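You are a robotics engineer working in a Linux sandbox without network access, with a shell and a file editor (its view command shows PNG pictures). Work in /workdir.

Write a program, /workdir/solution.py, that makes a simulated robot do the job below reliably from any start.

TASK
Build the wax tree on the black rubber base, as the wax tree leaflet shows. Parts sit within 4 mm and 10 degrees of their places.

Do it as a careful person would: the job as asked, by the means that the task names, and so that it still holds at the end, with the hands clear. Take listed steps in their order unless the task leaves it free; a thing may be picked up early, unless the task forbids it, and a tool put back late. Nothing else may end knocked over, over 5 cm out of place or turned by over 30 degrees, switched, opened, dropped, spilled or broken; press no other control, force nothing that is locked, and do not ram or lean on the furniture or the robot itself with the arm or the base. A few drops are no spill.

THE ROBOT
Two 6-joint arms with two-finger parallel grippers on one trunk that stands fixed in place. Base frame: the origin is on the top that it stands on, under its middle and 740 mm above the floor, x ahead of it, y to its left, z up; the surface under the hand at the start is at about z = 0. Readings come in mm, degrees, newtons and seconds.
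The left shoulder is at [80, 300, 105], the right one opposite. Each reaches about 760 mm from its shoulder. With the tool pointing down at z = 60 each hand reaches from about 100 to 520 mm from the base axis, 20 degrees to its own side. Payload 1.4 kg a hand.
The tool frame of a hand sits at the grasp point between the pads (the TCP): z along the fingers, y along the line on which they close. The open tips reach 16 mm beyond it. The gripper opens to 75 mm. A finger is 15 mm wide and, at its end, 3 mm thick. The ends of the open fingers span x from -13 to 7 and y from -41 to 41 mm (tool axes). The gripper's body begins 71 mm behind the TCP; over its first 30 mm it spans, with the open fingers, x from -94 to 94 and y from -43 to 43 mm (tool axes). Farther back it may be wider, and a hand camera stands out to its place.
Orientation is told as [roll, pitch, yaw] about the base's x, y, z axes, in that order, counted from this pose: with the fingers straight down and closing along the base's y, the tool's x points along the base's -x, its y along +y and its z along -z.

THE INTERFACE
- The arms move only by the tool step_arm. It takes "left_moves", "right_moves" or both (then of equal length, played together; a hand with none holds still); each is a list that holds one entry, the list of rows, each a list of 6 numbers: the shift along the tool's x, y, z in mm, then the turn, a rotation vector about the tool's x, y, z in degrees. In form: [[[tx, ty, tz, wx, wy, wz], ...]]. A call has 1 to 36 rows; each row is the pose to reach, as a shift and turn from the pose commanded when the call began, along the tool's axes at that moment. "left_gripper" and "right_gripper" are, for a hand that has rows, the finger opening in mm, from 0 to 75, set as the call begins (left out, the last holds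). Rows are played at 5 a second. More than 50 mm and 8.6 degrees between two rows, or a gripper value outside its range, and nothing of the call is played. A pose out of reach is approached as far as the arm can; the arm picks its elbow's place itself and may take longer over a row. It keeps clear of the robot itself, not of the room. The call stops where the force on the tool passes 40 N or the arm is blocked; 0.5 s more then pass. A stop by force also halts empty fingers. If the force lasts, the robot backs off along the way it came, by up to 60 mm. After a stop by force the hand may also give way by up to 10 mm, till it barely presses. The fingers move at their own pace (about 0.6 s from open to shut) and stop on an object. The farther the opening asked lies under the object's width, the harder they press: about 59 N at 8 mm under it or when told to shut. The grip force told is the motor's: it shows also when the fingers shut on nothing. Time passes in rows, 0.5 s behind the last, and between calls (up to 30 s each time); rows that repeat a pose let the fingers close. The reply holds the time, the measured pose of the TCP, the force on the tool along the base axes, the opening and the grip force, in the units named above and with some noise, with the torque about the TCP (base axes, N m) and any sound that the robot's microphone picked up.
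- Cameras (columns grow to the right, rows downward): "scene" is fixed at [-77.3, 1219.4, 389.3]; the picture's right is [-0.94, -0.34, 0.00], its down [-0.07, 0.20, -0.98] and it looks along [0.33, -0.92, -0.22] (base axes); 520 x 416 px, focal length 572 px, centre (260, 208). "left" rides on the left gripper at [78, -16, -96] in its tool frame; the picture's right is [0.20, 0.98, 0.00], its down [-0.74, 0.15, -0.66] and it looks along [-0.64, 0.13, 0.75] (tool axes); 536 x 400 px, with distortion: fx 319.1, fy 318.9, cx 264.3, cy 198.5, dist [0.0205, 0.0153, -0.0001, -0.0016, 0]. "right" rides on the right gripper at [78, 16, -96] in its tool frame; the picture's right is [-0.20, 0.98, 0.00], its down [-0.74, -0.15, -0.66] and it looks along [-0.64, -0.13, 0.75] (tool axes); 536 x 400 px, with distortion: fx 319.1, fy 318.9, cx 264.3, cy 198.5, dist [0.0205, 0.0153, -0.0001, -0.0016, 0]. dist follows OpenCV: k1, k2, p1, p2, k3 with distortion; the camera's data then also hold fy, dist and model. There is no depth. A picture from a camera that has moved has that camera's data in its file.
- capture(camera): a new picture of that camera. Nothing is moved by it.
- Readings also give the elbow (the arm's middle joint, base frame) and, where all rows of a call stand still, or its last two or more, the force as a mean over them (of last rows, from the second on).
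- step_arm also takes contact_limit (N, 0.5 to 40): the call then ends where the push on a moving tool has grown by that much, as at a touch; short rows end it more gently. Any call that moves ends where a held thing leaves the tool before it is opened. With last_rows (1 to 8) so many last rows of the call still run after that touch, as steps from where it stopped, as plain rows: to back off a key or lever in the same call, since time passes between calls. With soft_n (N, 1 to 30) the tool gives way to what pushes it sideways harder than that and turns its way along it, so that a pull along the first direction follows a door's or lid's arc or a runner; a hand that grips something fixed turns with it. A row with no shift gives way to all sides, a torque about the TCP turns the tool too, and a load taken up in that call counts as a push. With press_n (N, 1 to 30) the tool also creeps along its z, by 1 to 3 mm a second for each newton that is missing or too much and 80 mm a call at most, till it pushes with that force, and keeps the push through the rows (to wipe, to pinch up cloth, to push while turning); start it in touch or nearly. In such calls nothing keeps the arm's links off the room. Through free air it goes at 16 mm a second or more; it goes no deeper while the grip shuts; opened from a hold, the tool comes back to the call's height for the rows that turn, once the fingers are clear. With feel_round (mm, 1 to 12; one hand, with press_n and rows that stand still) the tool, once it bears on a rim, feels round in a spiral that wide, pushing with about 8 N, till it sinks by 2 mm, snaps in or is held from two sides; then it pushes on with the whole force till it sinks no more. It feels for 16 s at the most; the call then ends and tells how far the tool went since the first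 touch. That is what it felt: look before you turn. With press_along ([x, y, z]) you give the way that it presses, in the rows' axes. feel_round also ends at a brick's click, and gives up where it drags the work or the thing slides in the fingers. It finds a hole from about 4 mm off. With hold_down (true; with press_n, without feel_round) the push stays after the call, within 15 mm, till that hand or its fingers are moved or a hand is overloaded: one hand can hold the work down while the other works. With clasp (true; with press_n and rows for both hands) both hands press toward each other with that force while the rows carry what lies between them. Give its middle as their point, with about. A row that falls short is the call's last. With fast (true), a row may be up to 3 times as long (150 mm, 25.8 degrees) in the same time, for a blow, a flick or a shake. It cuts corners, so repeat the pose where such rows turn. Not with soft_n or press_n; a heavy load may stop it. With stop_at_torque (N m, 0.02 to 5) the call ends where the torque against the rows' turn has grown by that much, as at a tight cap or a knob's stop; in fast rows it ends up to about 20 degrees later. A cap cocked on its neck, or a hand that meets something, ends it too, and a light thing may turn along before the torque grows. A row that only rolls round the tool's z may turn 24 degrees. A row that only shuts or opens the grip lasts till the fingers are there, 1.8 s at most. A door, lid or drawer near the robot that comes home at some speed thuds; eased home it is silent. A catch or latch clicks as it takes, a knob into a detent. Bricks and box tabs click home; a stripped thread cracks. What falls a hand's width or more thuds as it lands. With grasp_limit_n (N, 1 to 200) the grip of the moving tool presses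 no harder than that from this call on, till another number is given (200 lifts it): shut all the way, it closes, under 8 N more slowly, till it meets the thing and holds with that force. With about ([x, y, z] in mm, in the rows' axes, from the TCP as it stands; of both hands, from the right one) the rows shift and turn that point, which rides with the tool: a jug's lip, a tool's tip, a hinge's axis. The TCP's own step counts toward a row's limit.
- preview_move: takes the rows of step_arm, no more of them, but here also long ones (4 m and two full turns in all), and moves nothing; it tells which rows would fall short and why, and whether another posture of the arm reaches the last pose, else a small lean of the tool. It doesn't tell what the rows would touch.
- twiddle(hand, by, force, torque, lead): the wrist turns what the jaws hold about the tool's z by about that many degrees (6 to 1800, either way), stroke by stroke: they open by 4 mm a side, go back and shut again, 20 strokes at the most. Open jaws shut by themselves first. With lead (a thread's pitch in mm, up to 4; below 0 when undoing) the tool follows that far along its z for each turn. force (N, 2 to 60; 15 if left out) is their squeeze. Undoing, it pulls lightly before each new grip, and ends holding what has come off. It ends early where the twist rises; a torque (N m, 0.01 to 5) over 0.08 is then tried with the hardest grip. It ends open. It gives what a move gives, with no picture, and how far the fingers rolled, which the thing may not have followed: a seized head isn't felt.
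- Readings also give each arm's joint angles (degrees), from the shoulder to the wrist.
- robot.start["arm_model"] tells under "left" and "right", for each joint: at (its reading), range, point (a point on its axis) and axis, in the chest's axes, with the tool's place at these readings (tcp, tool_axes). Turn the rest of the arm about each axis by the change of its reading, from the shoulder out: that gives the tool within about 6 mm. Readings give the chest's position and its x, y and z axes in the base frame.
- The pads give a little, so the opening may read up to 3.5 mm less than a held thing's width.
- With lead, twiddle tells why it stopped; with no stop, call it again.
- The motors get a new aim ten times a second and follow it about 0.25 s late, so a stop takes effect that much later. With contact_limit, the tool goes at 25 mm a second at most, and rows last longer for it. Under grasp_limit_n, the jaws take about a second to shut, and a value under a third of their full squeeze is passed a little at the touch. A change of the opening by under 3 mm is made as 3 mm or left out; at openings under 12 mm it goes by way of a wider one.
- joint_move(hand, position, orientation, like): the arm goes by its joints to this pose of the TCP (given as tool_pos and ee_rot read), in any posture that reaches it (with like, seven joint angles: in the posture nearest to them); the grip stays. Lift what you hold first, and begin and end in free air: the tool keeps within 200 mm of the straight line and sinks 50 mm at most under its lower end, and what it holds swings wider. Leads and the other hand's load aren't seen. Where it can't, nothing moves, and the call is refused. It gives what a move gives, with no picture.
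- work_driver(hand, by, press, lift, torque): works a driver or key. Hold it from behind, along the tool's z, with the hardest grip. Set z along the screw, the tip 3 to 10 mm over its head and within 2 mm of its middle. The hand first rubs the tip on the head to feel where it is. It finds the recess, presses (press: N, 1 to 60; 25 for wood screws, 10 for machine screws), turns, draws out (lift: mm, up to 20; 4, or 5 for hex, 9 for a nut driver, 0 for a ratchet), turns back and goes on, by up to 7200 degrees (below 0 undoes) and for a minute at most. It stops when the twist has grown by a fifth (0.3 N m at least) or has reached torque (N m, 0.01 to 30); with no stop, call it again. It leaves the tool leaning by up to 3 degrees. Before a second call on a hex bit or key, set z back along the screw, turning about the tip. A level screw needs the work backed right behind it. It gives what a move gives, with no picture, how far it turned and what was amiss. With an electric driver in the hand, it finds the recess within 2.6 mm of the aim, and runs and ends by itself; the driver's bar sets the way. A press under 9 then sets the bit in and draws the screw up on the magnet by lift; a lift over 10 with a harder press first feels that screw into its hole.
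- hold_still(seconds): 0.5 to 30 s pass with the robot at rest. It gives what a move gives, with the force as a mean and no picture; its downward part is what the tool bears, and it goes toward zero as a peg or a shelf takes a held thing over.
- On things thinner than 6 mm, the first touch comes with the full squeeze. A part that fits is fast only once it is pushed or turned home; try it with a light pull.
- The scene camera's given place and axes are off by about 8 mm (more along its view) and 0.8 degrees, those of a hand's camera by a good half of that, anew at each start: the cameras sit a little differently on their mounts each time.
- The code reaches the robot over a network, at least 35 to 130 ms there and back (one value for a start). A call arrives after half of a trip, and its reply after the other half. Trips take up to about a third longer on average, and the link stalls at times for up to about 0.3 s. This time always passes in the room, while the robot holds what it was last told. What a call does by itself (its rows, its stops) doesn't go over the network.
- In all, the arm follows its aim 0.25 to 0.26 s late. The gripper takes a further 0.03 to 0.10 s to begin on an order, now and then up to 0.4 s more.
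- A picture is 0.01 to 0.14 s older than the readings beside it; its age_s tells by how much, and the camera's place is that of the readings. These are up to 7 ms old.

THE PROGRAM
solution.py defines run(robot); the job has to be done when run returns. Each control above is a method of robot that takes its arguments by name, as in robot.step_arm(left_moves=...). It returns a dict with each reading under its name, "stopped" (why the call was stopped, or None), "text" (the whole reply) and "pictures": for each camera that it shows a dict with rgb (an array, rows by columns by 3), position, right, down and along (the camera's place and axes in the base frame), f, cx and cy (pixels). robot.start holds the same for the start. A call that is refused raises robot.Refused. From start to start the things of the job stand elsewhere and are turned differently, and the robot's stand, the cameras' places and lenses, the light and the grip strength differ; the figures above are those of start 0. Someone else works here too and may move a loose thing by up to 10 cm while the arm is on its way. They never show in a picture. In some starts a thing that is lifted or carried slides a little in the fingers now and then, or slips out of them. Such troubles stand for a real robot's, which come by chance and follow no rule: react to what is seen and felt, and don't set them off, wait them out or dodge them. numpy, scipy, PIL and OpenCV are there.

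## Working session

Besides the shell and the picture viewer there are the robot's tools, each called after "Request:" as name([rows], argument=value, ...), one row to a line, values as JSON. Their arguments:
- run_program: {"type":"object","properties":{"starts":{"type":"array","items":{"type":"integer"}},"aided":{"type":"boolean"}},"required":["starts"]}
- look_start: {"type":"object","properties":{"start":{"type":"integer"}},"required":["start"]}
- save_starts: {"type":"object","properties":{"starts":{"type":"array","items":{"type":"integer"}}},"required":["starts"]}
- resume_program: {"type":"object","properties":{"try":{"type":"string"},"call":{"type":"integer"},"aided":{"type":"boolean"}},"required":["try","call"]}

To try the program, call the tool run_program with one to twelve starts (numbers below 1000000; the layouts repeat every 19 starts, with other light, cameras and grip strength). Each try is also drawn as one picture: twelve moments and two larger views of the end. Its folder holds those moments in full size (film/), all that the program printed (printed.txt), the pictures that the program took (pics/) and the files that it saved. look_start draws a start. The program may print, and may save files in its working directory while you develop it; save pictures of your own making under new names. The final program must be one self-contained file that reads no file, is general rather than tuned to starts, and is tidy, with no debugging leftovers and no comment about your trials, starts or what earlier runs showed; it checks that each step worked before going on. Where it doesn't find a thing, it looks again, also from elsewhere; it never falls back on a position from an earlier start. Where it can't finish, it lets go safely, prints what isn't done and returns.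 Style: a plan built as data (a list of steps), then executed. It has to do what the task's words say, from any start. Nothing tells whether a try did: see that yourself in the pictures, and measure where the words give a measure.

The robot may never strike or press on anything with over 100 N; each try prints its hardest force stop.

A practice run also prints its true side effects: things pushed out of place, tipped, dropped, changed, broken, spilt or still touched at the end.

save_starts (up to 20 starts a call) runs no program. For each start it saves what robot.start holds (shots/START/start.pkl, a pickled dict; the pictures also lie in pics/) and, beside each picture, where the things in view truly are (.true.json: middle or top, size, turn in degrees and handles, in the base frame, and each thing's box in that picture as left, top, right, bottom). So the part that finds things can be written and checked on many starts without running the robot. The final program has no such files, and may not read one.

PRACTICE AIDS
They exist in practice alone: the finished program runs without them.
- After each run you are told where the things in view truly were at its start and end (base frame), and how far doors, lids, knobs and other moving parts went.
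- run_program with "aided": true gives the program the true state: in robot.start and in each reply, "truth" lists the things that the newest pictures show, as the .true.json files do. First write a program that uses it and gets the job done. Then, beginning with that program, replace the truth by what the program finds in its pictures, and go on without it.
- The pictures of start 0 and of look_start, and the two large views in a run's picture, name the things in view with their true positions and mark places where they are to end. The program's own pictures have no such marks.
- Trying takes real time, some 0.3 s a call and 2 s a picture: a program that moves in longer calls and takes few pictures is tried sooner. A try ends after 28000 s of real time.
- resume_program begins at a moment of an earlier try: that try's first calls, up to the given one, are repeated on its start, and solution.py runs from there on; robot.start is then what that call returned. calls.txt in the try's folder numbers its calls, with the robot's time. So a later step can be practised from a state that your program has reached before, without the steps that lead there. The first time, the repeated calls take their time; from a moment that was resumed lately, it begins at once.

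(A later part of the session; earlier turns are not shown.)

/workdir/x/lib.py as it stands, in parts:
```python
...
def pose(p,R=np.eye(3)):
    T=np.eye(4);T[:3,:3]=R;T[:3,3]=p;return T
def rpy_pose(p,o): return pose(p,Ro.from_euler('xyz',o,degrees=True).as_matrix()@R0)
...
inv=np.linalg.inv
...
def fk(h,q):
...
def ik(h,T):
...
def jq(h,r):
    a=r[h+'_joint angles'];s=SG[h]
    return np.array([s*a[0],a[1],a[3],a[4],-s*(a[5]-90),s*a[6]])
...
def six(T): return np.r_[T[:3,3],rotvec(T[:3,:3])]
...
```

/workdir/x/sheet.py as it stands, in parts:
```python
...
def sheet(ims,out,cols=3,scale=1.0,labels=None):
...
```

```bash
cd /workdir && cat x/eng.py && cat x/fing.py && cat x/sheet.py
```

```text
exec(open('/workdir/src/a_geometry.py').read())
import pickle
np.set_printoptions(precision=2,suppress=True,linewidth=200)
class Shape:
    def __init__(self, pieces):
        self.pieces=[np.asarray(p,float) for p in pieces]
        self.points=np.vstack(self.pieces)
        planes,ends,sides,first=[],[],[],0
        for p in self.pieces:
            hull=ConvexHull(p)
            face=np.repeat(np.arange(len(hull.simplices)),3);other=hull.neighbors.ravel()
            pair=hull.simplices[:,[[1,2],[0,2],[0,1]]].reshape(-1,2)
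            n=hull.equations[:,:3]
            keep=(face<other)&((n[face]*n[other]).sum(1)<1-1e-7)
            ends.append(pair[keep]+first);sides.append(np.stack([n[face[keep]],n[other[keep]]],1))
            planes.append(np.unique(hull.equations.round(5),axis=0));first+=len(p)
        self.ends,self.sides=np.vstack(ends),np.vstack(sides)
        self.planes=np.vstack(planes).astype(np.float32);self.starts=np.cumsum([0]+[len(p) for p in planes[:-1]])
        self.middle=(self.points.min(0)+self.points.max(0))/2;self.radius=norm(self.points-self.middle,axis=1).max()
    def hit(self,eye,rays):
        out=np.full(len(rays),np.inf)
        to=self.middle-eye
        near=to@to-(rays@to)**2<self.radius**2
        if near.any():
            rate=self.planes[:,:3]@rays[near].T.astype(np.float32)
            rate[rate==0]=1e-9
            t=-(self.planes@np.r_[eye,1]).astype(np.float32)[:,None]/rate
            enter=np.maximum.reduceat(np.where(rate<0,t,0),self.starts)
            leave=np.minimum.reduceat(np.where(rate>0,t,np.inf),self.starts)
            out[near]=np.where(enter<leave,enter,np.inf).min(0)
        return out
    def outline(self,eye,step):
        a,b=self.points[self.ends[:,0]],self.points[self.ends[:,1]]
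        facing=(self.sides*(a-eye)[:,None]).sum(2)
        on=np.flatnonzero(facing[:,0]*facing[:,1]<0)
        a,b=a[on],b[on]
        across=np.cross(unit(a-eye),unit(b-eye));length=norm(across,axis=1)
        outward=unit(across)*np.sign((across*self.sides[on].sum(1)).sum(1))[:,None]
        total=np.cumsum(length);s=np.arange(step/2,total[-1],step);i=np.searchsorted(total,s)
        f=((total[i]-s)/length[i])[:,None]
        return a[i]*f+b[i]*(1-f),outward[i],self.ends[on][i],f
def lathe(profile,sides=20):
    a=np.arange(sides)*2*np.pi/sides;k=1+(np.pi/sides)**2/6
    return np.array([[k*r*np.cos(t),k*r*np.sin(t),z] for r,z in profile for t in a])
def slab(poly,half):
    return np.array([[x,y,z] for x,z in poly for y in(-half,half)])
def bevel(outer,inner,half,b):
    return np.vstack([slab(outer,half-b),slab(inner,half)])
def wheel(p):
    P=[lathe([(p['r'],0),(p['r'],p['h'])],28),lathe([(p['pr'],p['h']-1),(p['pr'],p['H']-p['ch']),(p['pr']-p['cr'],p['H'])])]
    for k in range(5):
        T=turn([0,0,-90+72*k])
        P.append(carry(T@shift([p['R'],0,0]),lathe([(p['c'],p['c0']),(p['c'],p['c1'])],16)))
        P.append(carry(T@shift([0,0,p['s0']])@turn([0,90-p['sa'],0]),lathe([(p['s'],7),(p['s'],28)],12)))
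    return P
def button(p):
    return [lathe([(p['lr']-p['lc'],0),(p['lr'],p['lh']),(p['lr'],p['z0']+1)]),lathe([(p['r'],p['z0']),(p['r1'],p['z1'])],28),lathe([(p['pr'],p['z1']-1),(p['pr'],p['H']-p['ch']),(p['pr']-p['cr'],p['H'])])]
def base(p):
    return [lathe([(p['r0'],0),(p['r'],p['h'])],64),lathe([(14,p['h']),(9,26)])]
def stem(p,top): return lathe([(p['s']-p['sc'],0),(p['s'],p['sh']),(p['s'],top)],12)
def band(outer,inner,half,b):
    outer,inner=np.array(outer),np.array(inner);d=unit(outer-inner)*b
    return [bevel(np.r_[outer[i:i+2],inner[i:i+2]],np.r_[(outer-d)[i:i+2],(inner+d)[i:i+2]],half,b) for i in range(len(outer)-1)]
def arc(r,z,a): return np.c_[r*np.sin(a*RAD),z-r*np.cos(a*RAD)]
def ring(p):
    a=np.linspace(0,360,21);b=p['hb']
    box=lambda e:[(s*(p['hw']-e),z) for s in(-1,1) for z in(p['h0']+e,p['H']-e)]
    return [stem(p,p['z']-p['ro']+1),bevel(box(0),box(b),p['ht'],b)]+band(arc(p['ro'],p['z'],a),arc(p['ri'],p['z'],a),p['t'],p['b'])
def crescent(p):
    a=np.linspace(-1,1,13)
    return [stem(p,p['z']-p['ro']+1)]+band(arc(p['ro'],p['z'],a*p['ao']),arc(p['ri'],p['zi'],a*p['ai']),p['t'],p['b'])
def drop(p):
    h=[(p['x1'],p['z1']),(p['x2'],p['z2']),(p['x3'],p['z3'])]
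    poly=np.array([(0,p['z0'])]+h+[(0,p['H'])]+[(-x,z) for x,z in h])
    return [stem(p,p['z0']+2),bevel(poly,poly-unit(poly-[0,24])*p['b'],p['t'],p['b'])]
def star(p):
    P=[lathe([(p['r'],0),(p['r'],p['h'])],28),lathe([(p['n'],p['h']-1),(p['n'],p['z'])],12)]
    for k in range(5):
        a=180+72*k
        P.append(slab(np.r_[arc(p['ro'],p['z'],np.array([a])),arc(p['ri'],p['z'],np.array([a-36,a+36,a+180]))],p['t']))
    return P
BUILD=dict(wheel=wheel,button=button,base=base,ring=ring,crescent=crescent,drop=drop,star=star)
PAR=dict(wheel=dict(r=8.5,h=48,pr=4.5,H=57,ch=1,cr=1,R=31,c=4.6,c0=1.5,c1=13.5,s0=3,sa=5,s=2.3),
 button=dict(lr=4.5,lc=1,lh=1,z0=18,z1=32,r=9.5,r1=9.5,pr=4.5,H=41,ch=1,cr=1),base=dict(r0=55,r=55,h=16),
 ring=dict(s=2,sc=.6,sh=.6,z=25.5,ro=10.5,ri=8.5,t=2.5,b=.4,hw=5.5,h0=34.5,H=38,ht=4,hb=.5),
 crescent=dict(s=2,sc=.6,sh=.6,z=25.5,ro=11,ri=7.5,zi=26.5,ao=112,ai=110,t=3,b=.4),
 drop=dict(s=2,sc=.6,sh=.6,z0=14,x1=5.5,z1=16.5,x2=8.5,z2=23,x3=6.5,z3=29,H=37,t=3,b=.6),
 star=dict(r=8.5,h=18,n=2.5,z=34,ro=14.5,ri=6.5,t=3))
COL=dict(wheel='red',button='red',base='black',ring='blue',crescent='green',drop='yellow',star='pink')
class Picture:
    def __init__(s,p):
        s.rgb=p['rgb'].astype(np.float32);s.f=np.array([p['f'],p.get('fy',p['f'])]);s.c=np.array([p['cx'],p['cy']]);s.dist=np.array(p.get('dist',np.zeros(5)),float)
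        s.told=shift(p['position']);u,_,vt=np.linalg.svd(np.c_[p['right'],p['down'],p['along']]);s.told[:3,:3]=u@vt
        h,sat,v=cv2.split(cv2.cvtColor(cv2.GaussianBlur(s.rgb,(0,0),0.7),cv2.COLOR_RGB2HSV))
        hue=lambda m,w:np.abs(wrap(h-m))<w
        ch=sat*v
        s.mask={k:m.astype(np.float32) for k,m in dict(red=hue(0,12)&(sat>.48)&(ch>18),pink=hue(333,14)&(sat>.3)&(ch>18),yellow=hue(50,10)&(sat>.5)&(ch>18),green=hue(125,30)&(sat>.33)&(ch>14),blue=hue(220,18)&(sat>.42)&(ch>18),black=(v<52)&(ch<14)).items()}
    def pixels(s,P):
        x,y=P[...,0]/P[...,2],P[...,1]/P[...,2];r=x*x+y*y;k1,k2,p1,p2,k3=s.dist
        g=1+r*(k1+r*(k2+r*k3))
        return np.stack([x*g+2*p1*x*y+p2*(r+2*x*x),y*g+2*p2*x*y+p1*(r+2*y*y)],-1)*s.f+s.c
    def along(s,img,uv,n,t):
        m=(uv[:,None]+n[:,None]*t[:,None]).astype(np.float32)
        return cv2.remap(img,m,None,cv2.INTER_LINEAR,borderMode=cv2.BORDER_REPLICATE)
    def edges(s,col,uv,n,reach):
        t=np.arange(-reach-1.5,reach+2)
        m=s.along(s.mask[col],uv,n,t)>.5
        step=m[:,:-1]&~m[:,1:];mid=t[:-1]+.5
        off=mid[np.argmin(np.where(step,np.abs(mid),1e3),1)];found=step.any(1)
        t=np.arange(-2.5,2.6,.5)
        for _ in range(2):
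            p=s.along(s.rgb,uv+n*off[:,None],n,t)
            if col!='black':p=p-p.mean(2,keepdims=True)*LUM
            d=p[:,0]-p[:,-1]
            g=np.maximum(((p[:,:-2]-p[:,2:])*unit(d)[:,None]).sum(2),0)**3+1e-6
            off=off+g@t[1:-1]/g.sum(1)
        return off,found&(norm(d,axis=1)>12)
LUM=0.8
def contour(pic,C,things,i,step=2.,clear=2.5):
    """things: list of (kind,shape,T)"""
    k,sh,T=things[i];M=inv(C)@T;eye=inv(M)[:3,3]
    c=carry(M,sh.middle)
    if c[2]<40 or np.abs(c[0]).max()>0.85*c[2]+sh.radius or abs(c[1])>.65*c[2]+sh.radius: return None
    P,N,E,F=sh.outline(eye,step/pic.f[0])
    Pc=carry(M,P);uv=pic.pixels(Pc)
    ok=(Pc[:,2]>20)&(uv>4).all(1)&(uv<[531,395]).all(1)
    if k in('ring','crescent','drop') and T[2,3]<8: ok&=P[:,2]>11
    P,N,E,F,Pc,uv=[a[ok] for a in(P,N,E,F,Pc,uv)]
    if len(P)==0:return None
    Nc=N@M[:3,:3].T;d=norm(Pc,axis=1);ray=Pc/d[:,None]
    rays=unit(np.vstack([ray+Nc*e/pic.f[0] for e in(.3,clear,-2)]))
    ok=np.ones(len(P),bool)
    for j,(k2,s2,T2) in enumerate(things):
        W=inv(T2)@C;h=s2.hit(W[:3,3],rays@W[:3,:3].T).reshape(3,-1)
        if COL.get(k2,'black')==COL.get(k,'black'): ok&=np.isinf(h[:2]).all(0)
        if j!=i: ok&=(h>d).all(0)
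    n=unit(pic.pixels(Pc+Nc*.1)-uv)
    if ok.sum()<8:return None
    return [a[ok] for a in(P,n,uv,E,F)]
def jac(pic,Pc,n):
    g=np.c_[n*pic.f,-(n*pic.f*Pc[:,:2]).sum(1)/Pc[:,2]]/Pc[:,2:]
    return g
def paint(pic,C,sh,T,img):
    M=inv(C)@T
    for p in sh.pieces:
        Pc=carry(M,p)
        if Pc[:,2].min()>15 and np.abs(Pc[:,:2]/Pc[:,2:]).max()<2: cv2.fillConvexPoly(img,cv2.convexHull((pic.pixels(Pc)*8).astype(np.int32)),1,shift=3)
def overlay(pic,C,things,sc=2):
    im=cv2.resize(pic.rgb.astype(np.uint8),None,fx=sc,fy=sc,interpolation=cv2.INTER_CUBIC)
    for i in range(len(things)):
        c=contour(pic,C,things,i,1.,1)
        if c:
            for u in((c[2]+.5)*sc).astype(int): im[u[1],u[0]]=(0,255,255)
    return im
from eng import *
import eng,lib
from sheet import sheet
arm=pickle.load(open('arm.pkl','rb'))
L=pickle.load(open('../runs/008_start19/log.pkl','rb'))
P={'xf':7,'xf2':7,'zt':16,'xb':-1,'t0':2,'tb':2,'z1':-8,'t1':6,'z2':-50,'t2':17,'zb':-42,'xb2':-52,'tb1':4,'tb2':10,'y0':0,'y2':0,'z3':-60,'t3':16}
P0=dict(P)
def finger(p,s):
    f=lambda z,a,b,zz:p[a]+(p[b]-p[a])*(p['zt']-z)/(p['zt']-p[zz])
    def sec(z,t,tb,zb=None,xb=None):
        zb=z if zb is None else zb
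        xb=f(zb,'xb','xb2','zb') if xb is None else xb;xf=f(z,'xf','xf2','z2')
        return [(xf,f(z,'y0','y2','z2'),z),(xf,t,z),(xb,f(zb,'y0','y2','z2'),zb),(xb,tb,zb)]
    a,b,c,d=sec(p['zt'],p['t0'],p['tb']),sec(p['z1'],p['t1'],p['tb1']),sec(p['z2'],p['t2'],p['tb2'],p['zb']),sec(p['z3'],p['t3'],12,-60,-80)
    return [np.array(v,float)*[1,s,1] for v in(a+b,b+c,c+d)]
def dark(pic,uv,n,reach):
    t=np.arange(-reach-2,reach+2.1,.5);p=pic.along(pic.rgb,uv,n,t).mean(2);g=p[:,4:]-p[:,:-4];i=g.argmax(1);tm=t[2:-2]
    w=np.maximum(g,0)**3*(abs(tm-tm[i][:,None])<1.6)+1e-9
    return w@tm/w.sum(1),g.max(1)>22
views=[]
Mt={k:arm[k][0]@motion(arm[k][1][:6]) for k in arm};Mt0=dict(Mt)
def tooltrue(h,l):
    x=arm[19,h][1];return motion(x[30:36])@lib.fk(h,lib.jq(h,l['read'])+x[6:12]+[0,.3,0,.3,0,0])
for i,l in enumerate(L):
    own=i%2==1 or i>=48;h=l['h']
    if own: views.append((l,(19,h),l['read'][h+'_opening']))
    else:
        k=('o',i//6);Mt[k]=Mt0[k]=inv(tooltrue('left',l))@tooltrue('right',l)@Mt[19,'right'];views.append((l,k,l['read']['left_opening']))
for l in pickle.load(open('../runs/005_start0/log.pkl','rb'))[::12]: views.append((l,(0,l['h']),74.9))
keys=list(Mt);n=len(P)+6*len(keys)
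body=Shape([np.array(list(itertools.product((-94,9),(-56,56),(-58,-100))))])
for it,reach in enumerate((10,8,6,4,3,3,2,2)):
    S={s:Shape(finger(P,s)) for s in(1,-1)};D={s:np.stack([(np.vstack(finger({**P,a:P[a]+.01},s))-S[s].points)/.01 for a in P],2) for s in S}
    A=np.zeros((n,n));g=np.zeros(n);res={k:[] for k in keys};ims=[]
    for vi,(l,k,op) in enumerate(views):
        pic=Picture(l['pic']);pic.c-=[.3,.45];C=Mt[k];th=[('f',S[s],shift([0,s*op/2,0])) for s in S]+[('f',body,np.eye(4))]
        if k[0]=='o': th+=[('f',S[s],C@inv(Mt[19,'right'])@shift([0,s*37.5,0])) for s in S]
        for i,s in enumerate(S):
            sh=th[i][1];mid=sh.middle;sh.middle=np.zeros(3);r=sh.radius;sh.radius=130;c=contour(pic,C,th,i,2. if k[0]=='o' else 4);sh.middle=mid;sh.radius=r
            if not c:continue
            Q,nn,uv,E,F=c;off,ok=dark(pic,uv,nn,reach);off+=.4;ok&=Q[:,2]>np.where(Q[:,0]>0,-56,-40)
            M=inv(C)@th[i][2];Pc=carry(M,Q);G=jac(pic,Pc,nn);Gb=G@M[:3,:3];dP=D[s][E[:,0]]*F[:,:,None]+D[s][E[:,1]]*(1-F[:,:,None])
            J=np.c_[(Gb[:,:,None]*dP).sum(1),-G,-np.cross(Pc,G)*RAD];w=ok/(1+(off/(reach/4))**2)/.6**2
            ix=np.r_[np.arange(len(P)),len(P)+6*keys.index(k)+np.arange(6)];A[np.ix_(ix,ix)]+=J.T@(J*w[:,None]);g[ix]+=J.T@(w*off);res[k]+=list(off[ok])
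        if it==7 and vi in(19,52,46,6): ims.append((255*(overlay(pic,C,th)/255)**.6).astype(np.uint8))
    for j,a in enumerate(P): s=.05 if a=='y0' else 3;A[j,j]+=1/s**2;g[j]+=(P0[a]-P[a])/s**2
    for j,k in enumerate(keys):
        ix=len(P)+6*j+np.arange(6);s=np.array([.5]*3+[.1]*3)*(3 if k[0]=='o' else 1);A[ix,ix]+=1/s**2;g[ix]+=six_of(inv(Mt[k])@Mt0[k])/s**2
    d=np.linalg.solve(A,g)
    for j,a in enumerate(P):P[a]+=d[j]
    for j,k in enumerate(keys):Mt[k]=Mt[k]@motion(d[len(P)+6*j:][:6])
print({a:round(float(v),2) for a,v in P.items()})
for k in keys: print(k,six_of(inv(Mt0[k])@Mt[k]),len(res[k]),round(1.48*np.median(np.abs(res[k])),2))
sheet(ims,'../v/a.png',2,.8)
import sys,pickle,cv2,numpy as np
def sheet(ims,out,cols=3,scale=1.0,labels=None):
    ims=[cv2.resize(i,None,fx=scale,fy=scale,interpolation=cv2.INTER_CUBIC) for i in ims]
    h=max(i.shape[0] for i in ims);w=max(i.shape[1] for i in ims)
    W=np.zeros((h*((len(ims)+cols-1)//cols),w*cols,3),np.uint8)
    for k,i in enumerate(ims):
        i=i.copy()
        cv2.putText(i,str(labels[k] if labels else k),(3,14),0,0.5,(255,255,0),1)
        W[h*(k//cols):h*(k//cols)+i.shape[0],w*(k%cols):w*(k%cols)+i.shape[1]]=i
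    cv2.imwrite(out,W[...,::-1])
```

```bash
cd /workdir && cat x/armfit.py && cat solution.py
```

```text
from eng import *
import lib
from scipy.optimize import least_squares
V,TT,PAR,INT=pickle.load(open('ba.pkl','rb'))
def told(l):
    p=l['pic'];T=shift(p['position']);u,_,vt=np.linalg.svd(np.c_[p['right'],p['down'],p['along']]);T[:3,:3]=u@vt;return T
def grav(h,q):
    # potential of point masses -> torques
    def U(q):
        T=lib.fk(h,q);a=np.radians(q)
        e=264*np.cos(a[1]);w=e+252*np.cos(a[1]+a[2]-.24);g=carry(T,np.array([-40,0,-95.]))[2]-105;w5=w+74*np.cos(a[1]+a[2]+a[3])
        return 9.81e-3*(1.4*e/2+1.0*(e+w)/2+.45*(w+w5)/2+.4*w5+.75*g)
    return np.array([(U(q+.01*e)-U(q-.01*e))/.02/RAD for e in np.eye(6)])
out={}
for key in INT:
    h=key[1];W=[l for l in V if (l['run'],l['h'])==key]
    d=np.array([six_of(inv(lib.camT(h))@inv(l['T'])@told(l)) for l in W]);M=lib.camT(h)@motion(d.mean(0))
    print(key,'cam',np.array2string(six_of(M),precision=3),d.std(0))
    for l in W:
        l['qj']=lib.ik(h,told(l)@inv(M));l['tau']=grav(h,l['qj']);l['dq']=l['qj']-lib.ik(h,l['cmd'])
    print(' q noise cam-vs-joint',np.std([l['qj']-lib.jq(h,l['read']) for l in W],0),'tool-vs-joint',np.std([lib.ik(h,l['T'])-lib.jq(h,l['read']) for l in W],0))
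    def res(x,raw=False):
        r=[]
        for l in W:
            q=l['qj']+x[6:12]-x[12:18]*l['tau']-x[18:24]*np.tanh(l['tau']/.05)+x[24:30]*np.tanh(l['dq']/.3)
            e=six_of(inv(l['C'])@motion(x[30:36])@lib.fk(h,q)@M@motion(x[:6]))
            S=np.linalg.inv(l['info']+1e-4*np.eye(6))+np.diag([.3]*3+[.1]*3)**2
            r.append(e if raw else np.linalg.solve(np.linalg.cholesky(S),e))
        return np.array(r) if raw else np.r_[np.ravel(r),x/np.r_[[3]*3,[.3]*3,[2]*6,[2]*6,[1]*12,[.3]*3,[.05]*3]]
    s=least_squares(res,np.zeros(36),loss='soft_l1')
    print(s.x.reshape(-1,6));r=res(s.x,True);print(' res',1.48*np.median(abs(r),0),'chi',np.sqrt(np.mean(s.fun**2)))
    out[key]=(M,s.x,[{k:l[k] for k in('qj','tau','dq','C','info','tag')} for l in W])
pickle.dump(out,open('arm.pkl','wb'))
import sys; sys.path.insert(0,'/workdir/x')
from lib import *
def run(robot):
    rec=[];arms=[]
    for h,T in(('left',tool([360,110,110],-45,25)),('right',tool([350,-160,150],35,30))):
        A=Arm(robot,h,[]);home=tool([330,-300*SG[h],150],0,10)
        A.jm(home);A.jlin(T);A.q0=ik(h,T);arms.append(A)
    rng=np.random.default_rng(1)
    def play(qs,**k):
        for A,q in zip(arms,qs):
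            k[A.h+'_moves']=[[[float(v) for v in six(inv(A.cmd)@fk(A.h,x))] for x in q]];A.cmd=fk(A.h,q[-1]);A.c=q[-1]
        r=robot.step_arm(**k)
        for A in arms: A.last=r;A.m=fuse(A.h,A.meas(),jq(A.h,r))
    play([[A.q0] for A in arms])
    for mode in(0,1,2):
        for k in range(100):
            qs=[];pre=[]
            for A in arms:
                s=np.where(rng.normal(size=6)*1.0>A.m-A.q0,1,-1);fr=np.array([.55,1.15,1.1,.9,.7,.8])
                a=s*fr*rng.uniform(.8,(2.2,2.8,2.5)[mode],6)
                qs.append([A.m+x for x in([a,0*a],[-s*fr*.6,a,-s*fr*.6,0*a],[a,0*a])[mode]]);pre.append((A.m,A.c,a))
            t=arms[0].last['time_s'];play(qs,**({'fast':True} if mode else {}))
            for A,p in zip(arms,pre): rec.append((A.h,mode,*p,A.m,A.c,A.last['time_s']-t))
    pickle.dump(rec,open('log.pkl','wb'))
    print('\n'*60+' '*3000)
```

View /workdir/start0/pics/000_scene.png

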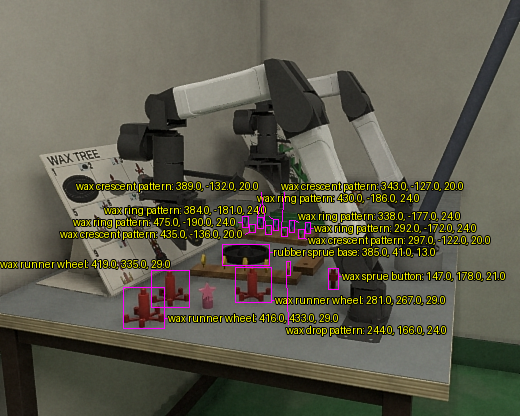

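```bash
cd /workdir && ls v shots/0 shots/0/pics && cat x/init.py && cat x/top.py && python3 -c "
import json
print(json.dumps(json.load(open('shots/0/pics/'+[f for f in __import__('os').listdir('shots/0/pics') if 'scene' in f and 'true' in f][0])))[:3500])"
```

```text
shots/0:
pics
start.pkl

shots/0/pics:
000_left.json
000_left.png
000_left.true.json
000_right.json
000_right.png
000_right.true.json
000_scene.json
000_scene.png
000_scene.true.json

v:
a.png
b.png
from eng import *
from sheet import sheet
import sys
SH={k:Shape(BUILD[k](PAR[k])) for k in PAR}
def mk(k,x,y,yaw,z=0): return [k,SH[k],shift([x,y,z])@turn([0,0,yaw])]
th=[mk('base',385,41,0),mk('button',147,178,0),mk('star',337,363,0)]
for x,y,a in[(281,267,-57),(416,433,-86),(419,335,-81)]:
    t=mk('wheel',x,y,a);t[2]=t[2]@shift([0,2.96,0]);th.append(t)
for i in range(5):
    th+=[mk('ring',292.3+45.75*i,-172.2-4.55*i,-95.7,5),mk('crescent',297.3+45.75*i,-122.4-4.6*i,-95.7,5),mk('drop',244+45.93*i,166.2+2.55*i,-86.8,5)]
L=pickle.load(open('../runs/005_start19/log.pkl','rb'))+pickle.load(open('../runs/006_start19/log.pkl','rb'))
n1=len(L)
for i,l in enumerate(L): l['run']=19;l['skip']=[0] if i>=n1-10 else []
L2=pickle.load(open('../runs/005_start0/log.pkl','rb'))
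for l in L2: l['run']=0;l['skip']=[] if any(t['centre'][:2]==[419,335] for t in l['truth']) else [5]
L+=L2
def fmask(run,h):
    m=np.percentile([l['pic']['rgb'].max(2) for l in L if l['run']==run and l['h']==h][::2],75,axis=0)
    return cv2.dilate((m<0.62*np.median(m[:100])).astype(np.uint8),np.ones((15,15)))
FM={(r,h):fmask(r,h) for r in(0,19) for h in('left','right')}
ims=[];corr={}
for vi,l in enumerate(L):
    pic=Picture(l['pic']);key=(l['run'],l['h']);C=pic.told@corr.get(key,np.eye(4));fm=FM[key]
    use=[i for i in range(len(th)) if i not in l['skip']]
    sc=0
    for col in set(COL.values()):
        img=np.zeros((400,536),np.float32)
        for i in use:
            if COL[th[i][0]]==col and col!='pink': paint(pic,C,th[i][1],th[i][2],img)
        sc=sc+cv2.matchTemplate(np.pad((pic.mask[col]-.4)*(1-fm),50),img,cv2.TM_CCORR)*(.3 if col=='black' else 1)
    dv,du=np.array(np.unravel_index(sc.argmax(),sc.shape))-50
    C=C@turn([dv/319/RAD*.9,-du/319/RAD*.9,0])
    for reach in(14,10,6,4,3,2):
        A=np.diag([1/100]*3+[1/9]*3);g=np.zeros(6);tot=0;inl=0
        for i in use:
            if i==2: continue
            c=contour(pic,C,th,i,3.)
            if not c: continue
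            P,n,uv,_,_=c;off,ok=pic.edges(COL[th[i][0]],uv,n,reach);vis=fm[uv[:,1].astype(int),uv[:,0].astype(int)]==0;ok&=vis
            Pc=carry(inv(C)@th[i][2],P);G=jac(pic,Pc,n);J=-np.c_[G,np.cross(Pc,G)*RAD]
            w=ok/(1+(off/(reach/3))**2);A+=J.T@(J*w[:,None]);g+=J.T@(w*off);tot+=vis.sum();inl+=(ok&(abs(off)<1.5)).sum()
        C=C@motion(np.linalg.solve(A,g))
    l['C']=C;l['q']=inl/max(tot,1)
    if l['q']>.7: corr[key]=inv(pic.told)@C
    if vi%12==0 or l['q']<.6: print(vi,key,du,dv,tot,round(l['q'],2),six_of(inv(pic.told)@C))
    if vi in(17,21,37,65,103,119): ims.append(overlay(pic,C,th)[:560][::-1,::-1])
sheet(ims,'../v/a.png',2,0.9)
pickle.dump((L,[(t[0],t[2]) for t in th],FM),open('init.pkl','wb'))
from eng import *
from sheet import sheet
ims=[];S=(2,4,13,14,8,16)
for s in S:
    d=pickle.load(open(f'../shots/{s}/start.pkl','rb'));p=Picture(d['pictures']['scene'])
    xs,ys=np.meshgrid(np.arange(800,-100,-2.),np.arange(750,-700,-2.),indexing='ij')
    uv=p.pixels(carry(inv(p.told),np.stack([xs,ys,0*xs],-1))).astype(np.float32);im=cv2.remap(d['pictures']['scene']['rgb'],uv,None,cv2.INTER_CUBIC)
    for x in range(0,800,100):
        for y in range(-600,800,100): cv2.circle(im,((750-y)//2,(800-x)//2),2 if x in(0,500) or y==0 else 1,(0,255,255),-1)
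    ims.append(im)
sheet(ims,'../v/a.png',2,1,S)
{"time_s": 0.0, "things": [{"name": "rubber sprue base", "centre": [385.0, 41.0, 13.0], "size": [110.0, 110.0, 26.0], "yaw": 142.0, "tilt": 0, "foot_top_z": [0.0, 26.0], "box": [222, 244, 269, 265]}, {"name": "wax sprue button", "centre": [147.0, 178.0, 21.0], "size": [19.0, 19.0, 41.0], "yaw": -57.0, "tilt": 0, "foot_top_z": [0.0, 41.0], "box": [328, 268, 338, 289]}, {"name": "wax runner wheel", "centre": [281.0, 267.0, 29.0], "size": [68.0, 66.0, 57.0], "yaw": -57.0, "tilt": 0, "foot_top_z": [0.0, 57.0], "box": [235, 267, 271, 302]}, {"name": "wax ring pattern", "centre": [292.0, -172.0, 24.0], "size": [21.0, 8.0, 38.0], "yaw": -96.0, "tilt": 0, "foot_top_z": [5.0, 43.0], "box": [305, 222, 310, 233]}, {"name": "wax ring pattern", "centre": [338.0, -177.0, 24.0], "size": [21.0, 8.0, 38.0], "yaw": -96.0, "tilt": 0, "foot_top_z": [5.0, 43.0], "box": [289, 220, 294, 232]}, {"name": "wax ring pattern", "centre": [384.0, -181.0, 24.0], "size": [21.0, 8.0, 38.0], "yaw": -96.0, "tilt": 0, "foot_top_z": [5.0, 43.0], "box": [273, 219, 278, 230]}, {"name": "wax ring pattern", "centre": [430.0, -186.0, 24.0], "size": [21.0, 8.0, 38.0], "yaw": -96.0, "tilt": 0, "foot_top_z": [5.0, 43.0], "box": [257, 217, 263, 228]}, {"name": "wax ring pattern", "centre": [475.0, -190.0, 24.0], "size": [21.0, 8.0, 38.0], "yaw": -96.0, "tilt": 0, "foot_top_z": [5.0, 43.0], "box": [242, 216, 248, 227]}, {"name": "wax runner wheel", "centre": [416.0, 433.0, 29.0], "size": [68.0, 66.0, 57.0], "yaw": -86.0, "tilt": 0, "foot_top_z": [0.0, 57.0], "box": [123, 287, 164, 328]}, {"name": "wax crescent pattern", "centre": [297.0, -122.0, 20.0], "size": [22.0, 6.0, 30.0], "yaw": -96.0, "tilt": 0, "foot_top_z": [5.0, 35.0], "box": [298, 229, 304, 238]}, {"name":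 "wax crescent pattern", "centre": [343.0, -127.0, 20.0], "size": [22.0, 6.0, 30.0], "yaw": -96.0, "tilt": 0, "foot_top_z": [5.0, 35.0], "box": [281, 227, 287, 236]}, {"name": "wax crescent pattern", "centre": [389.0, -132.0, 20.0], "size": [22.0, 6.0, 30.0], "yaw": -96.0, "tilt": 0, "foot_top_z": [5.0, 35.0], "box": [265, 225, 271, 234]}, {"name": "wax crescent pattern", "centre": [435.0, -136.0, 20.0], "size": [22.0, 6.0, 30.0], "yaw": -96.0, "tilt": 0, "foot_top_z": [5.0, 35.0], "box": [249, 224, 255, 232]}, {"name": "wax crescent pattern", "centre": [480.0, -141.0, 20.0], "size": [22.0, 6.0, 30.0], "yaw": -96.0, "tilt": 0, "foot_top_z": [5.0, 35.0]}, {"name": "wax runner wheel", "centre": [419.0, 335.0, 29.0], "size": [68.0, 66.0, 57.0], "yaw": -81.0, "tilt": 0, "foot_top_z": [0.0, 57.0], "box": [151, 270, 189, 307]}, {"name": "wax drop pattern", "centre": [244.0, 166.0, 24.0], "size": [17.0, 6.0, 37.0], "yaw": -87.0, "tilt": 0, "foot_top_z": [5.0, 42.0], "box": [286, 261, 290, 275]}]}
```

```bash
cd /workdir/x && ls ../runs/003_start0/pics ../runs/004_start0/pics | head -60; python3 -c "
import pickle
from sheet import sheet
L=pickle.load(open('../runs/005_start19/log.pkl','rb'))+pickle.load(open('../runs/006_start19/log.pkl','rb'))
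print(len(L),[l['tag'] for l in L][-60:])
print({k:v for k,v in L[0]['pic'].items() if k!='rgb'})
print(L[0]['read'])
ix=[3,17,37,65,103,119]
sheet([L[i]['pic']['rgb'] for i in ix],'../v/a.png',3,1,ix)
"
```

```text
../runs/003_start0/pics:
000_left.json
000_left.png
000_right.json
000_right.png
000_scene.json
000_scene.png
002_left.json
002_left.png

../runs/004_start0/pics:
000_left.json
000_left.png
000_right.json
000_right.png
000_scene.json
000_scene.png
003_left.json
003_left.png
006_left.json
006_left.png
008_left.json
008_left.png
011_left.json
011_left.png
013_left.json
013_left.png
015_left.json
015_left.png
018_left.json
018_left.png
020_left.json
020_left.png
022_left.json
022_left.png
025_left.json
025_left.png
027_left.json
027_left.png
029_left.json
029_left.png
127 ['', '', '', '', '', '', '', '', '', '', '', '', '', '', '', '', '', '', '', '', '', '', '', '', '', '', '', '', '', '', '', '', [416, 433, 25], [416, 433, 25], [416, 433, 25], [416, 433, 25], [281, 267, 25], [281, 267, 25], [281, 267, 25], [281, 267, 25], [325, 358, 28], [325, 358, 28], [325, 358, 28], [325, 358, 28], [244, 166, 28], [244, 166, 28], [244, 166, 28], [244, 166, 28], [385, 41, 15], [385, 41, 15], [385, 41, 15], [385, 41, 15], [292, -172, 28], [292, -172, 28], [292, -172, 28], [292, -172, 28], [297, -122, 25], [297, -122, 25], [297, -122, 25], [297, -122, 25]]
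{'position': array([315.7, 327.7, 181.9]), 'right': array([-0.2858,  0.9483, -0.138 ]), 'down': array([0.5581, 0.2818, 0.7805]), 'along': array([ 0.7789,  0.1461, -0.6099]), 'f': 319.1, 'cx': 264.3, 'cy': 198.5, 'fy': 318.9, 'dist': array([ 0.0205,  0.0153, -0.0001, -0.0016,  0.    ]), 'model': 'radial', 'age_s': 0.116}
{'stopped': None, 'text': 'time_s: 3.7\nleft_tool_pos: [412.0, 344.4, 103.7]\nleft_ee_rot: [-5.7, -12.3, 6.4]\nleft_contact_force: [-2.5, 0.0, -0.3]\nleft_mean force: [-2.32, -1.17, -1.03]\nleft_moment: [0.07, 0.08, 0.04]\nleft_opening: 74.9\nleft_gripper_force: 0.1\nleft_joint angles: [-9.8, 16.7, 0.0, 89.4, 61.9, 83.6, -3.3]\nleft_elbow: [155.0, 316.0, 358.0]\nright_tool_pos: [397.6, -293.2, 120.8]\nright_ee_rot: [0.7, 1.2, -0.4]\nright_contact_force: [-0.9, 0.2, -0.2]\nright_mean force: [0.27, -0.17, 0.21]\nright_moment: [0.02, -0.01, 0.02]\nright_opening: 74.9\nright_gripper_force: 0.0\nright_joint angles: [0.7, 25.8, 0.0, 74.0, 81.4, 89.3, 1.1]\nright_elbow: [194.7, -297.9, 343.1]\nchest position: [0.1, -0.0, 104.8]\nchest axes: [[1.0, 0.0, 0.0], [0.0, 1.0, 0.0], [0.0, 0.0, 1.0]]', 'time_s': 3.7, 'left_tool_pos': [412.0, 344.4, 103.7], 'left_ee_rot': [-5.7, -12.3, 6.4], 'left_contact_force': [-2.5, 0.0, -0.3], 'left_mean force': [-2.32, -1.17, -1.03], 'left_moment': [0.07, 0.08, 0.04], 'left_opening': 74.9, 'left_gripper_force': 0.1, 'left_joint angles': [-9.8, 16.7, 0.0, 89.4, 61.9, 83.6, -3.3], 'left_elbow': [155.0, 316.0, 358.0], 'right_tool_pos': [397.6, -293.2, 120.8], 'right_ee_rot': [0.7, 1.2, -0.4], 'right_contact_force': [-0.9, 0.2, -0.2], 'right_mean force': [0.27, -0.17, 0.21], 'right_moment': [0.02, -0.01, 0.02], 'right_opening': 74.9, 'right_gripper_force': 0.0, 'right_joint angles': [0.7, 25.8, 0.0, 74.0, 81.4, 89.3, 1.1], 'right_elbow':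 [194.7, -297.9, 343.1], 'chest position': [0.1, -0.0, 104.8], 'chest axes': [[1.0, 0.0, 0.0], [0.0, 1.0, 0.0], [0.0, 0.0, 1.0]]}
```

View /workdir/v/a.png

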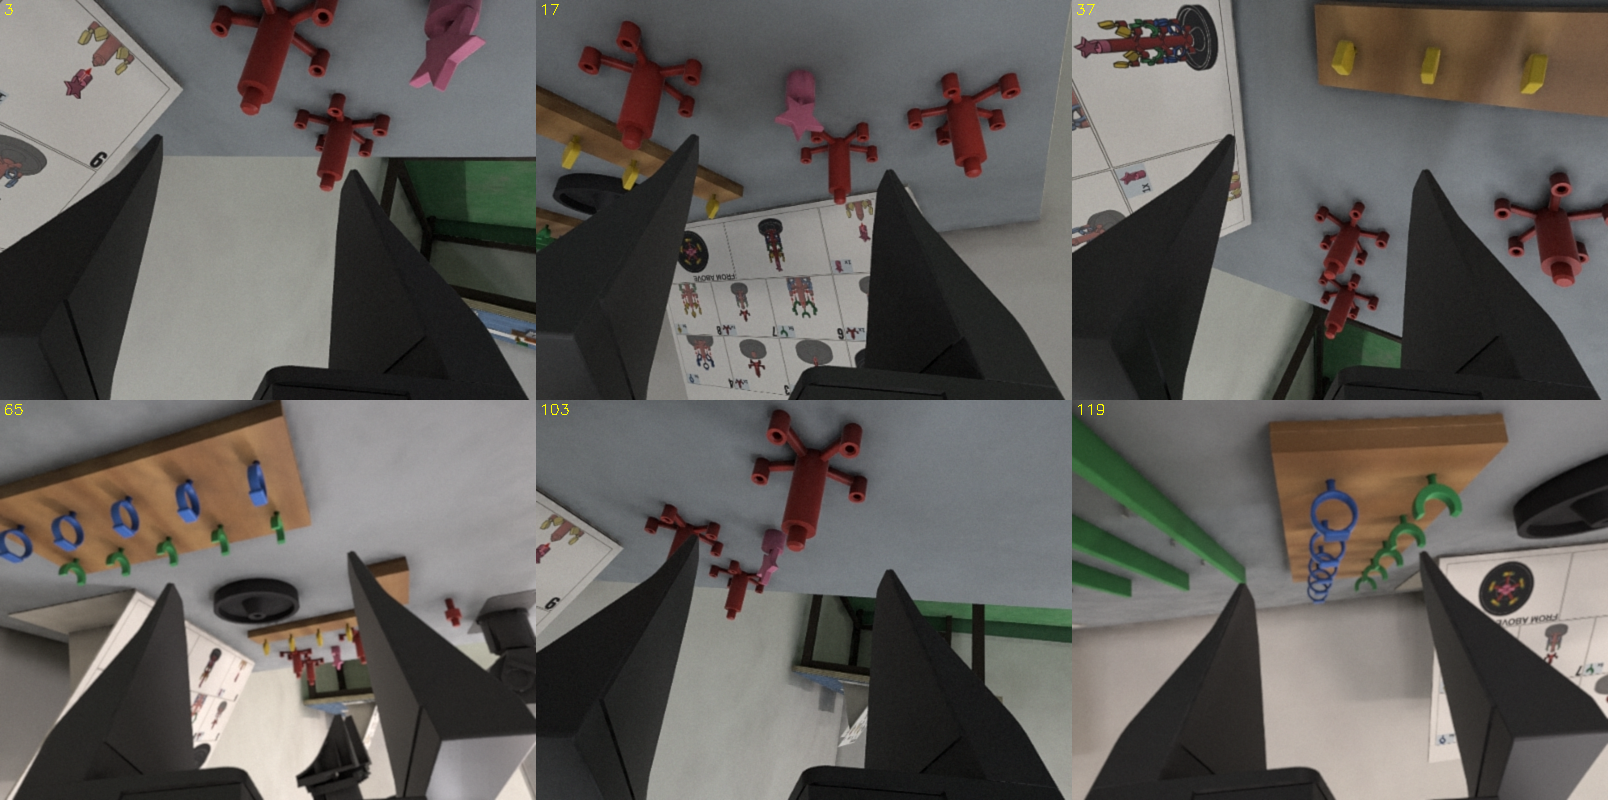

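```bash
cd /workdir/x && cat > k.py <<'E'
from lib import *
import glob
for f in ['005_start0','005_start19','006_start19','009_start19']:
  L=pickle.load(open(f'../runs/{f}/log.pkl','rb'))
  if not isinstance(L,list) or not isinstance(L[0],dict): print(f,type(L),type(L[0]));continue
  for h in('left','right'):
    D=[];TQ=[]
    for l in L:
        if l['h']!=h: continue
        r=l['read'];q=jq(h,r);F=fk(h,q);J=np.array([six(inv(F)@fk(h,q+.01*e))/.01 for e in np.eye(6)]).T
        w=np.r_[F[:3,:3].T@r[h+'_contact_force']*1e-3*57.3,F[:3,:3].T@r[h+'_moment']]
        TQ.append(J.T@w);D.append(ik(h,l['cmd'])-q)
    if len(D)<5: continue
    D=np.array(D);TQ=np.array(TQ)
    print(f,h,len(D),'K Nm/rad',np.array([np.polyfit(D[:,j],TQ[:,j],1)[0]*57.3 for j in range(6)]),'corr',np.array([np.corrcoef(D[:,j],TQ[:,j])[0,1] for j in range(6)]),'mid',(np.percentile(D,90,0)+np.percentile(D,10,0))/2)
for s in range(19):
    d=pickle.load(open(f'../shots/{s}/start.pkl','rb'))
    o=[]
    for h in('left','right'):
        T=rpy_pose(d[h+'_tool_pos'],d[h+'_ee_rot']);p=d['pictures'][h];C=pose(p['position'],np.c_[p['right'],p['down'],p['along']])
        o+=[np.abs(six(inv(T)@fk(h,jq(h,d)))).max().round(2),six(inv(T)@C).round(1),p['rgb'].shape[:2],p['f']]
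    print(s,*o)
E
python3 k.py
```

```text
005_start0 left 64 K Nm/rad [-13.9   12.33 -45.63  32.07  -0.4   -2.75] corr [-0.54  0.66 -0.89  0.75 -0.05 -0.42] mid [ 0.05 -0.   -0.17 -0.09 -0.04  0.03]
005_start0 right 35 K Nm/rad [-18.3   16.97 -48.28  39.26  -0.18  -2.23] corr [-0.53  0.87 -0.9   0.74 -0.03 -0.28] mid [-0.02 -0.11 -0.25  0.03  0.06  0.01]
005_start19 left 64 K Nm/rad [-20.5   10.7  -46.18  26.71   1.14  -1.89] corr [-0.6   0.47 -0.92  0.67  0.1  -0.33] mid [-0.   -0.02 -0.18 -0.01  0.    0.06]
005_start19 right 35 K Nm/rad [-21.68  17.23 -52.14  40.4    1.14  -1.81] corr [-0.54  0.86 -0.92  0.72  0.17 -0.26] mid [ 0.   -0.2  -0.17 -0.08 -0.    0.05]
006_start19 left 20 K Nm/rad [-19.55   3.22 -55.69  14.23   7.42  -4.02] corr [-0.67  0.13 -0.5   0.22  0.71 -0.79] mid [ 0.04  0.21  0.79 -0.93 -0.01  0.07]
006_start19 right 8 K Nm/rad [-25.46 -23.18 100.55 -12.1    9.72  -5.95] corr [-0.78 -0.54  0.42 -0.17  0.81 -0.91] mid [-0.07  0.56  0.84 -0.89  0.08 -0.07]
009_start19 <class 'tuple'> <class 'list'>
0 0.15 [ 79.2 -15.4 -95.8 -34.4 -28.   74.7] (400, 536) 319.1 0.23 [ 78.1  15.6 -97.3 -29.5 -36.2  96.8] (400, 536) 319.1
1 0.22 [ 78.9 -15.5 -96.1 -34.4 -28.   74.6] (400, 536) 319.1 0.21 [ 78.   15.1 -97.3 -29.5 -36.3  96.9] (400, 536) 319.1
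2 0.22 [ 78.6 -15.3 -95.9 -34.3 -28.   74.8] (400, 536) 319.1 0.2 [ 78.   15.3 -97.4 -29.5 -36.2  96.9] (400, 536) 319.1
3 0.27 [ 78.8 -15.2 -96.3 -34.4 -27.8  74.7] (400, 536) 319.1 0.13 [ 77.8  15.3 -97.4 -29.6 -36.1  96.7] (400, 536) 319.1
4 0.37 [ 78.4 -15.5 -96.  -34.4 -27.9  74.7] (400, 536) 319.1 0.44 [ 78.3  15.3 -96.9 -29.4 -36.2  96.8] (400, 536) 319.1
5 0.31 [ 78.9 -15.5 -96.1 -34.5 -27.9  74.7] (400, 536) 319.1 0.31 [ 78.3  15.4 -97.5 -29.6 -36.2  96.8] (400, 536) 319.1
6 0.34 [ 78.5 -15.2 -96.  -34.3 -27.9  74.7] (400, 536) 319.1 0.24 [ 78.2  15.  -97.4 -29.4 -36.2  96.8] (400, 536) 319.1
7 0.32 [ 78.3 -15.4 -95.7 -34.3 -28.   74.7] (400, 536) 319.1 0.21 [ 78.1  15.1 -97.4 -29.5 -36.3  96.8] (400, 536) 319.1
8 0.33 [ 78.6 -15.5 -96.1 -34.5 -28.   74.8] (400, 536) 319.1 0.34 [ 78.1  15.1 -97.2 -29.6 -36.3  96.8] (400, 536) 319.1
9 0.33 [ 78.5 -15.8 -96.1 -34.5 -27.9  74.7] (400, 536) 319.1 0.3 [ 78.1  15.7 -97.4 -29.6 -36.3  96.8] (400, 536) 319.1
10 0.47 [ 78.9 -15.4 -96.2 -34.5 -28.   74.7] (400, 536) 319.1 0.19 [ 77.8  15.1 -97.2 -29.6 -36.2  96.8] (400, 536) 319.1
11 0.42 [ 78.9 -15.2 -96.2 -34.2 -27.9  74.7] (400, 536) 319.1 0.21 [ 78.1  15.5 -97.3 -29.4 -36.2  96.8] (400, 536) 319.1
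12 0.39 [ 78.6 -15.4 -96.  -34.3 -27.9  74.6] (400, 536) 319.1 0.39 [ 78.1  15.3 -97.3 -29.5 -36.3  96.8] (400, 536) 319.1
13 0.28 [ 78.7 -15.2 -96.  -34.4 -28.1  74.7] (400, 536) 319.1 0.41 [ 78.   15.3 -97.5 -29.5 -36.3  96.9] (400, 536) 319.1
14 0.33 [ 78.4 -15.  -95.8 -34.2 -28.   74.7] (400, 536) 319.1 0.43 [ 78.3  15.4 -97.4 -29.5 -36.3  96.8] (400, 536) 319.1
15 0.31 [ 78.9 -15.4 -96.2 -34.4 -28.   74.8] (400, 536) 319.1 0.47 [ 77.9  15.2 -97.7 -29.5 -36.2  96.9] (400, 536) 319.1
16 0.1 [ 78.7 -15.4 -96.3 -34.4 -28.   74.7] (400, 536) 319.1 0.21 [ 78.2  15.3 -97.4 -29.6 -36.3  96.8] (400, 536) 319.1
17 0.15 [ 78.4 -15.3 -96.2 -34.3 -27.9  74.6] (400, 536) 319.1 0.14 [ 78.1  15.1 -97.2 -29.5 -36.3  96.7] (400, 536) 319.1
18 0.34 [ 78.9 -15.6 -96.3 -34.5 -27.9  74.6] (400, 536) 319.1 0.26 [ 77.9  15.4 -97.5 -29.6 -36.2  96.7] (400, 536) 319.1
```

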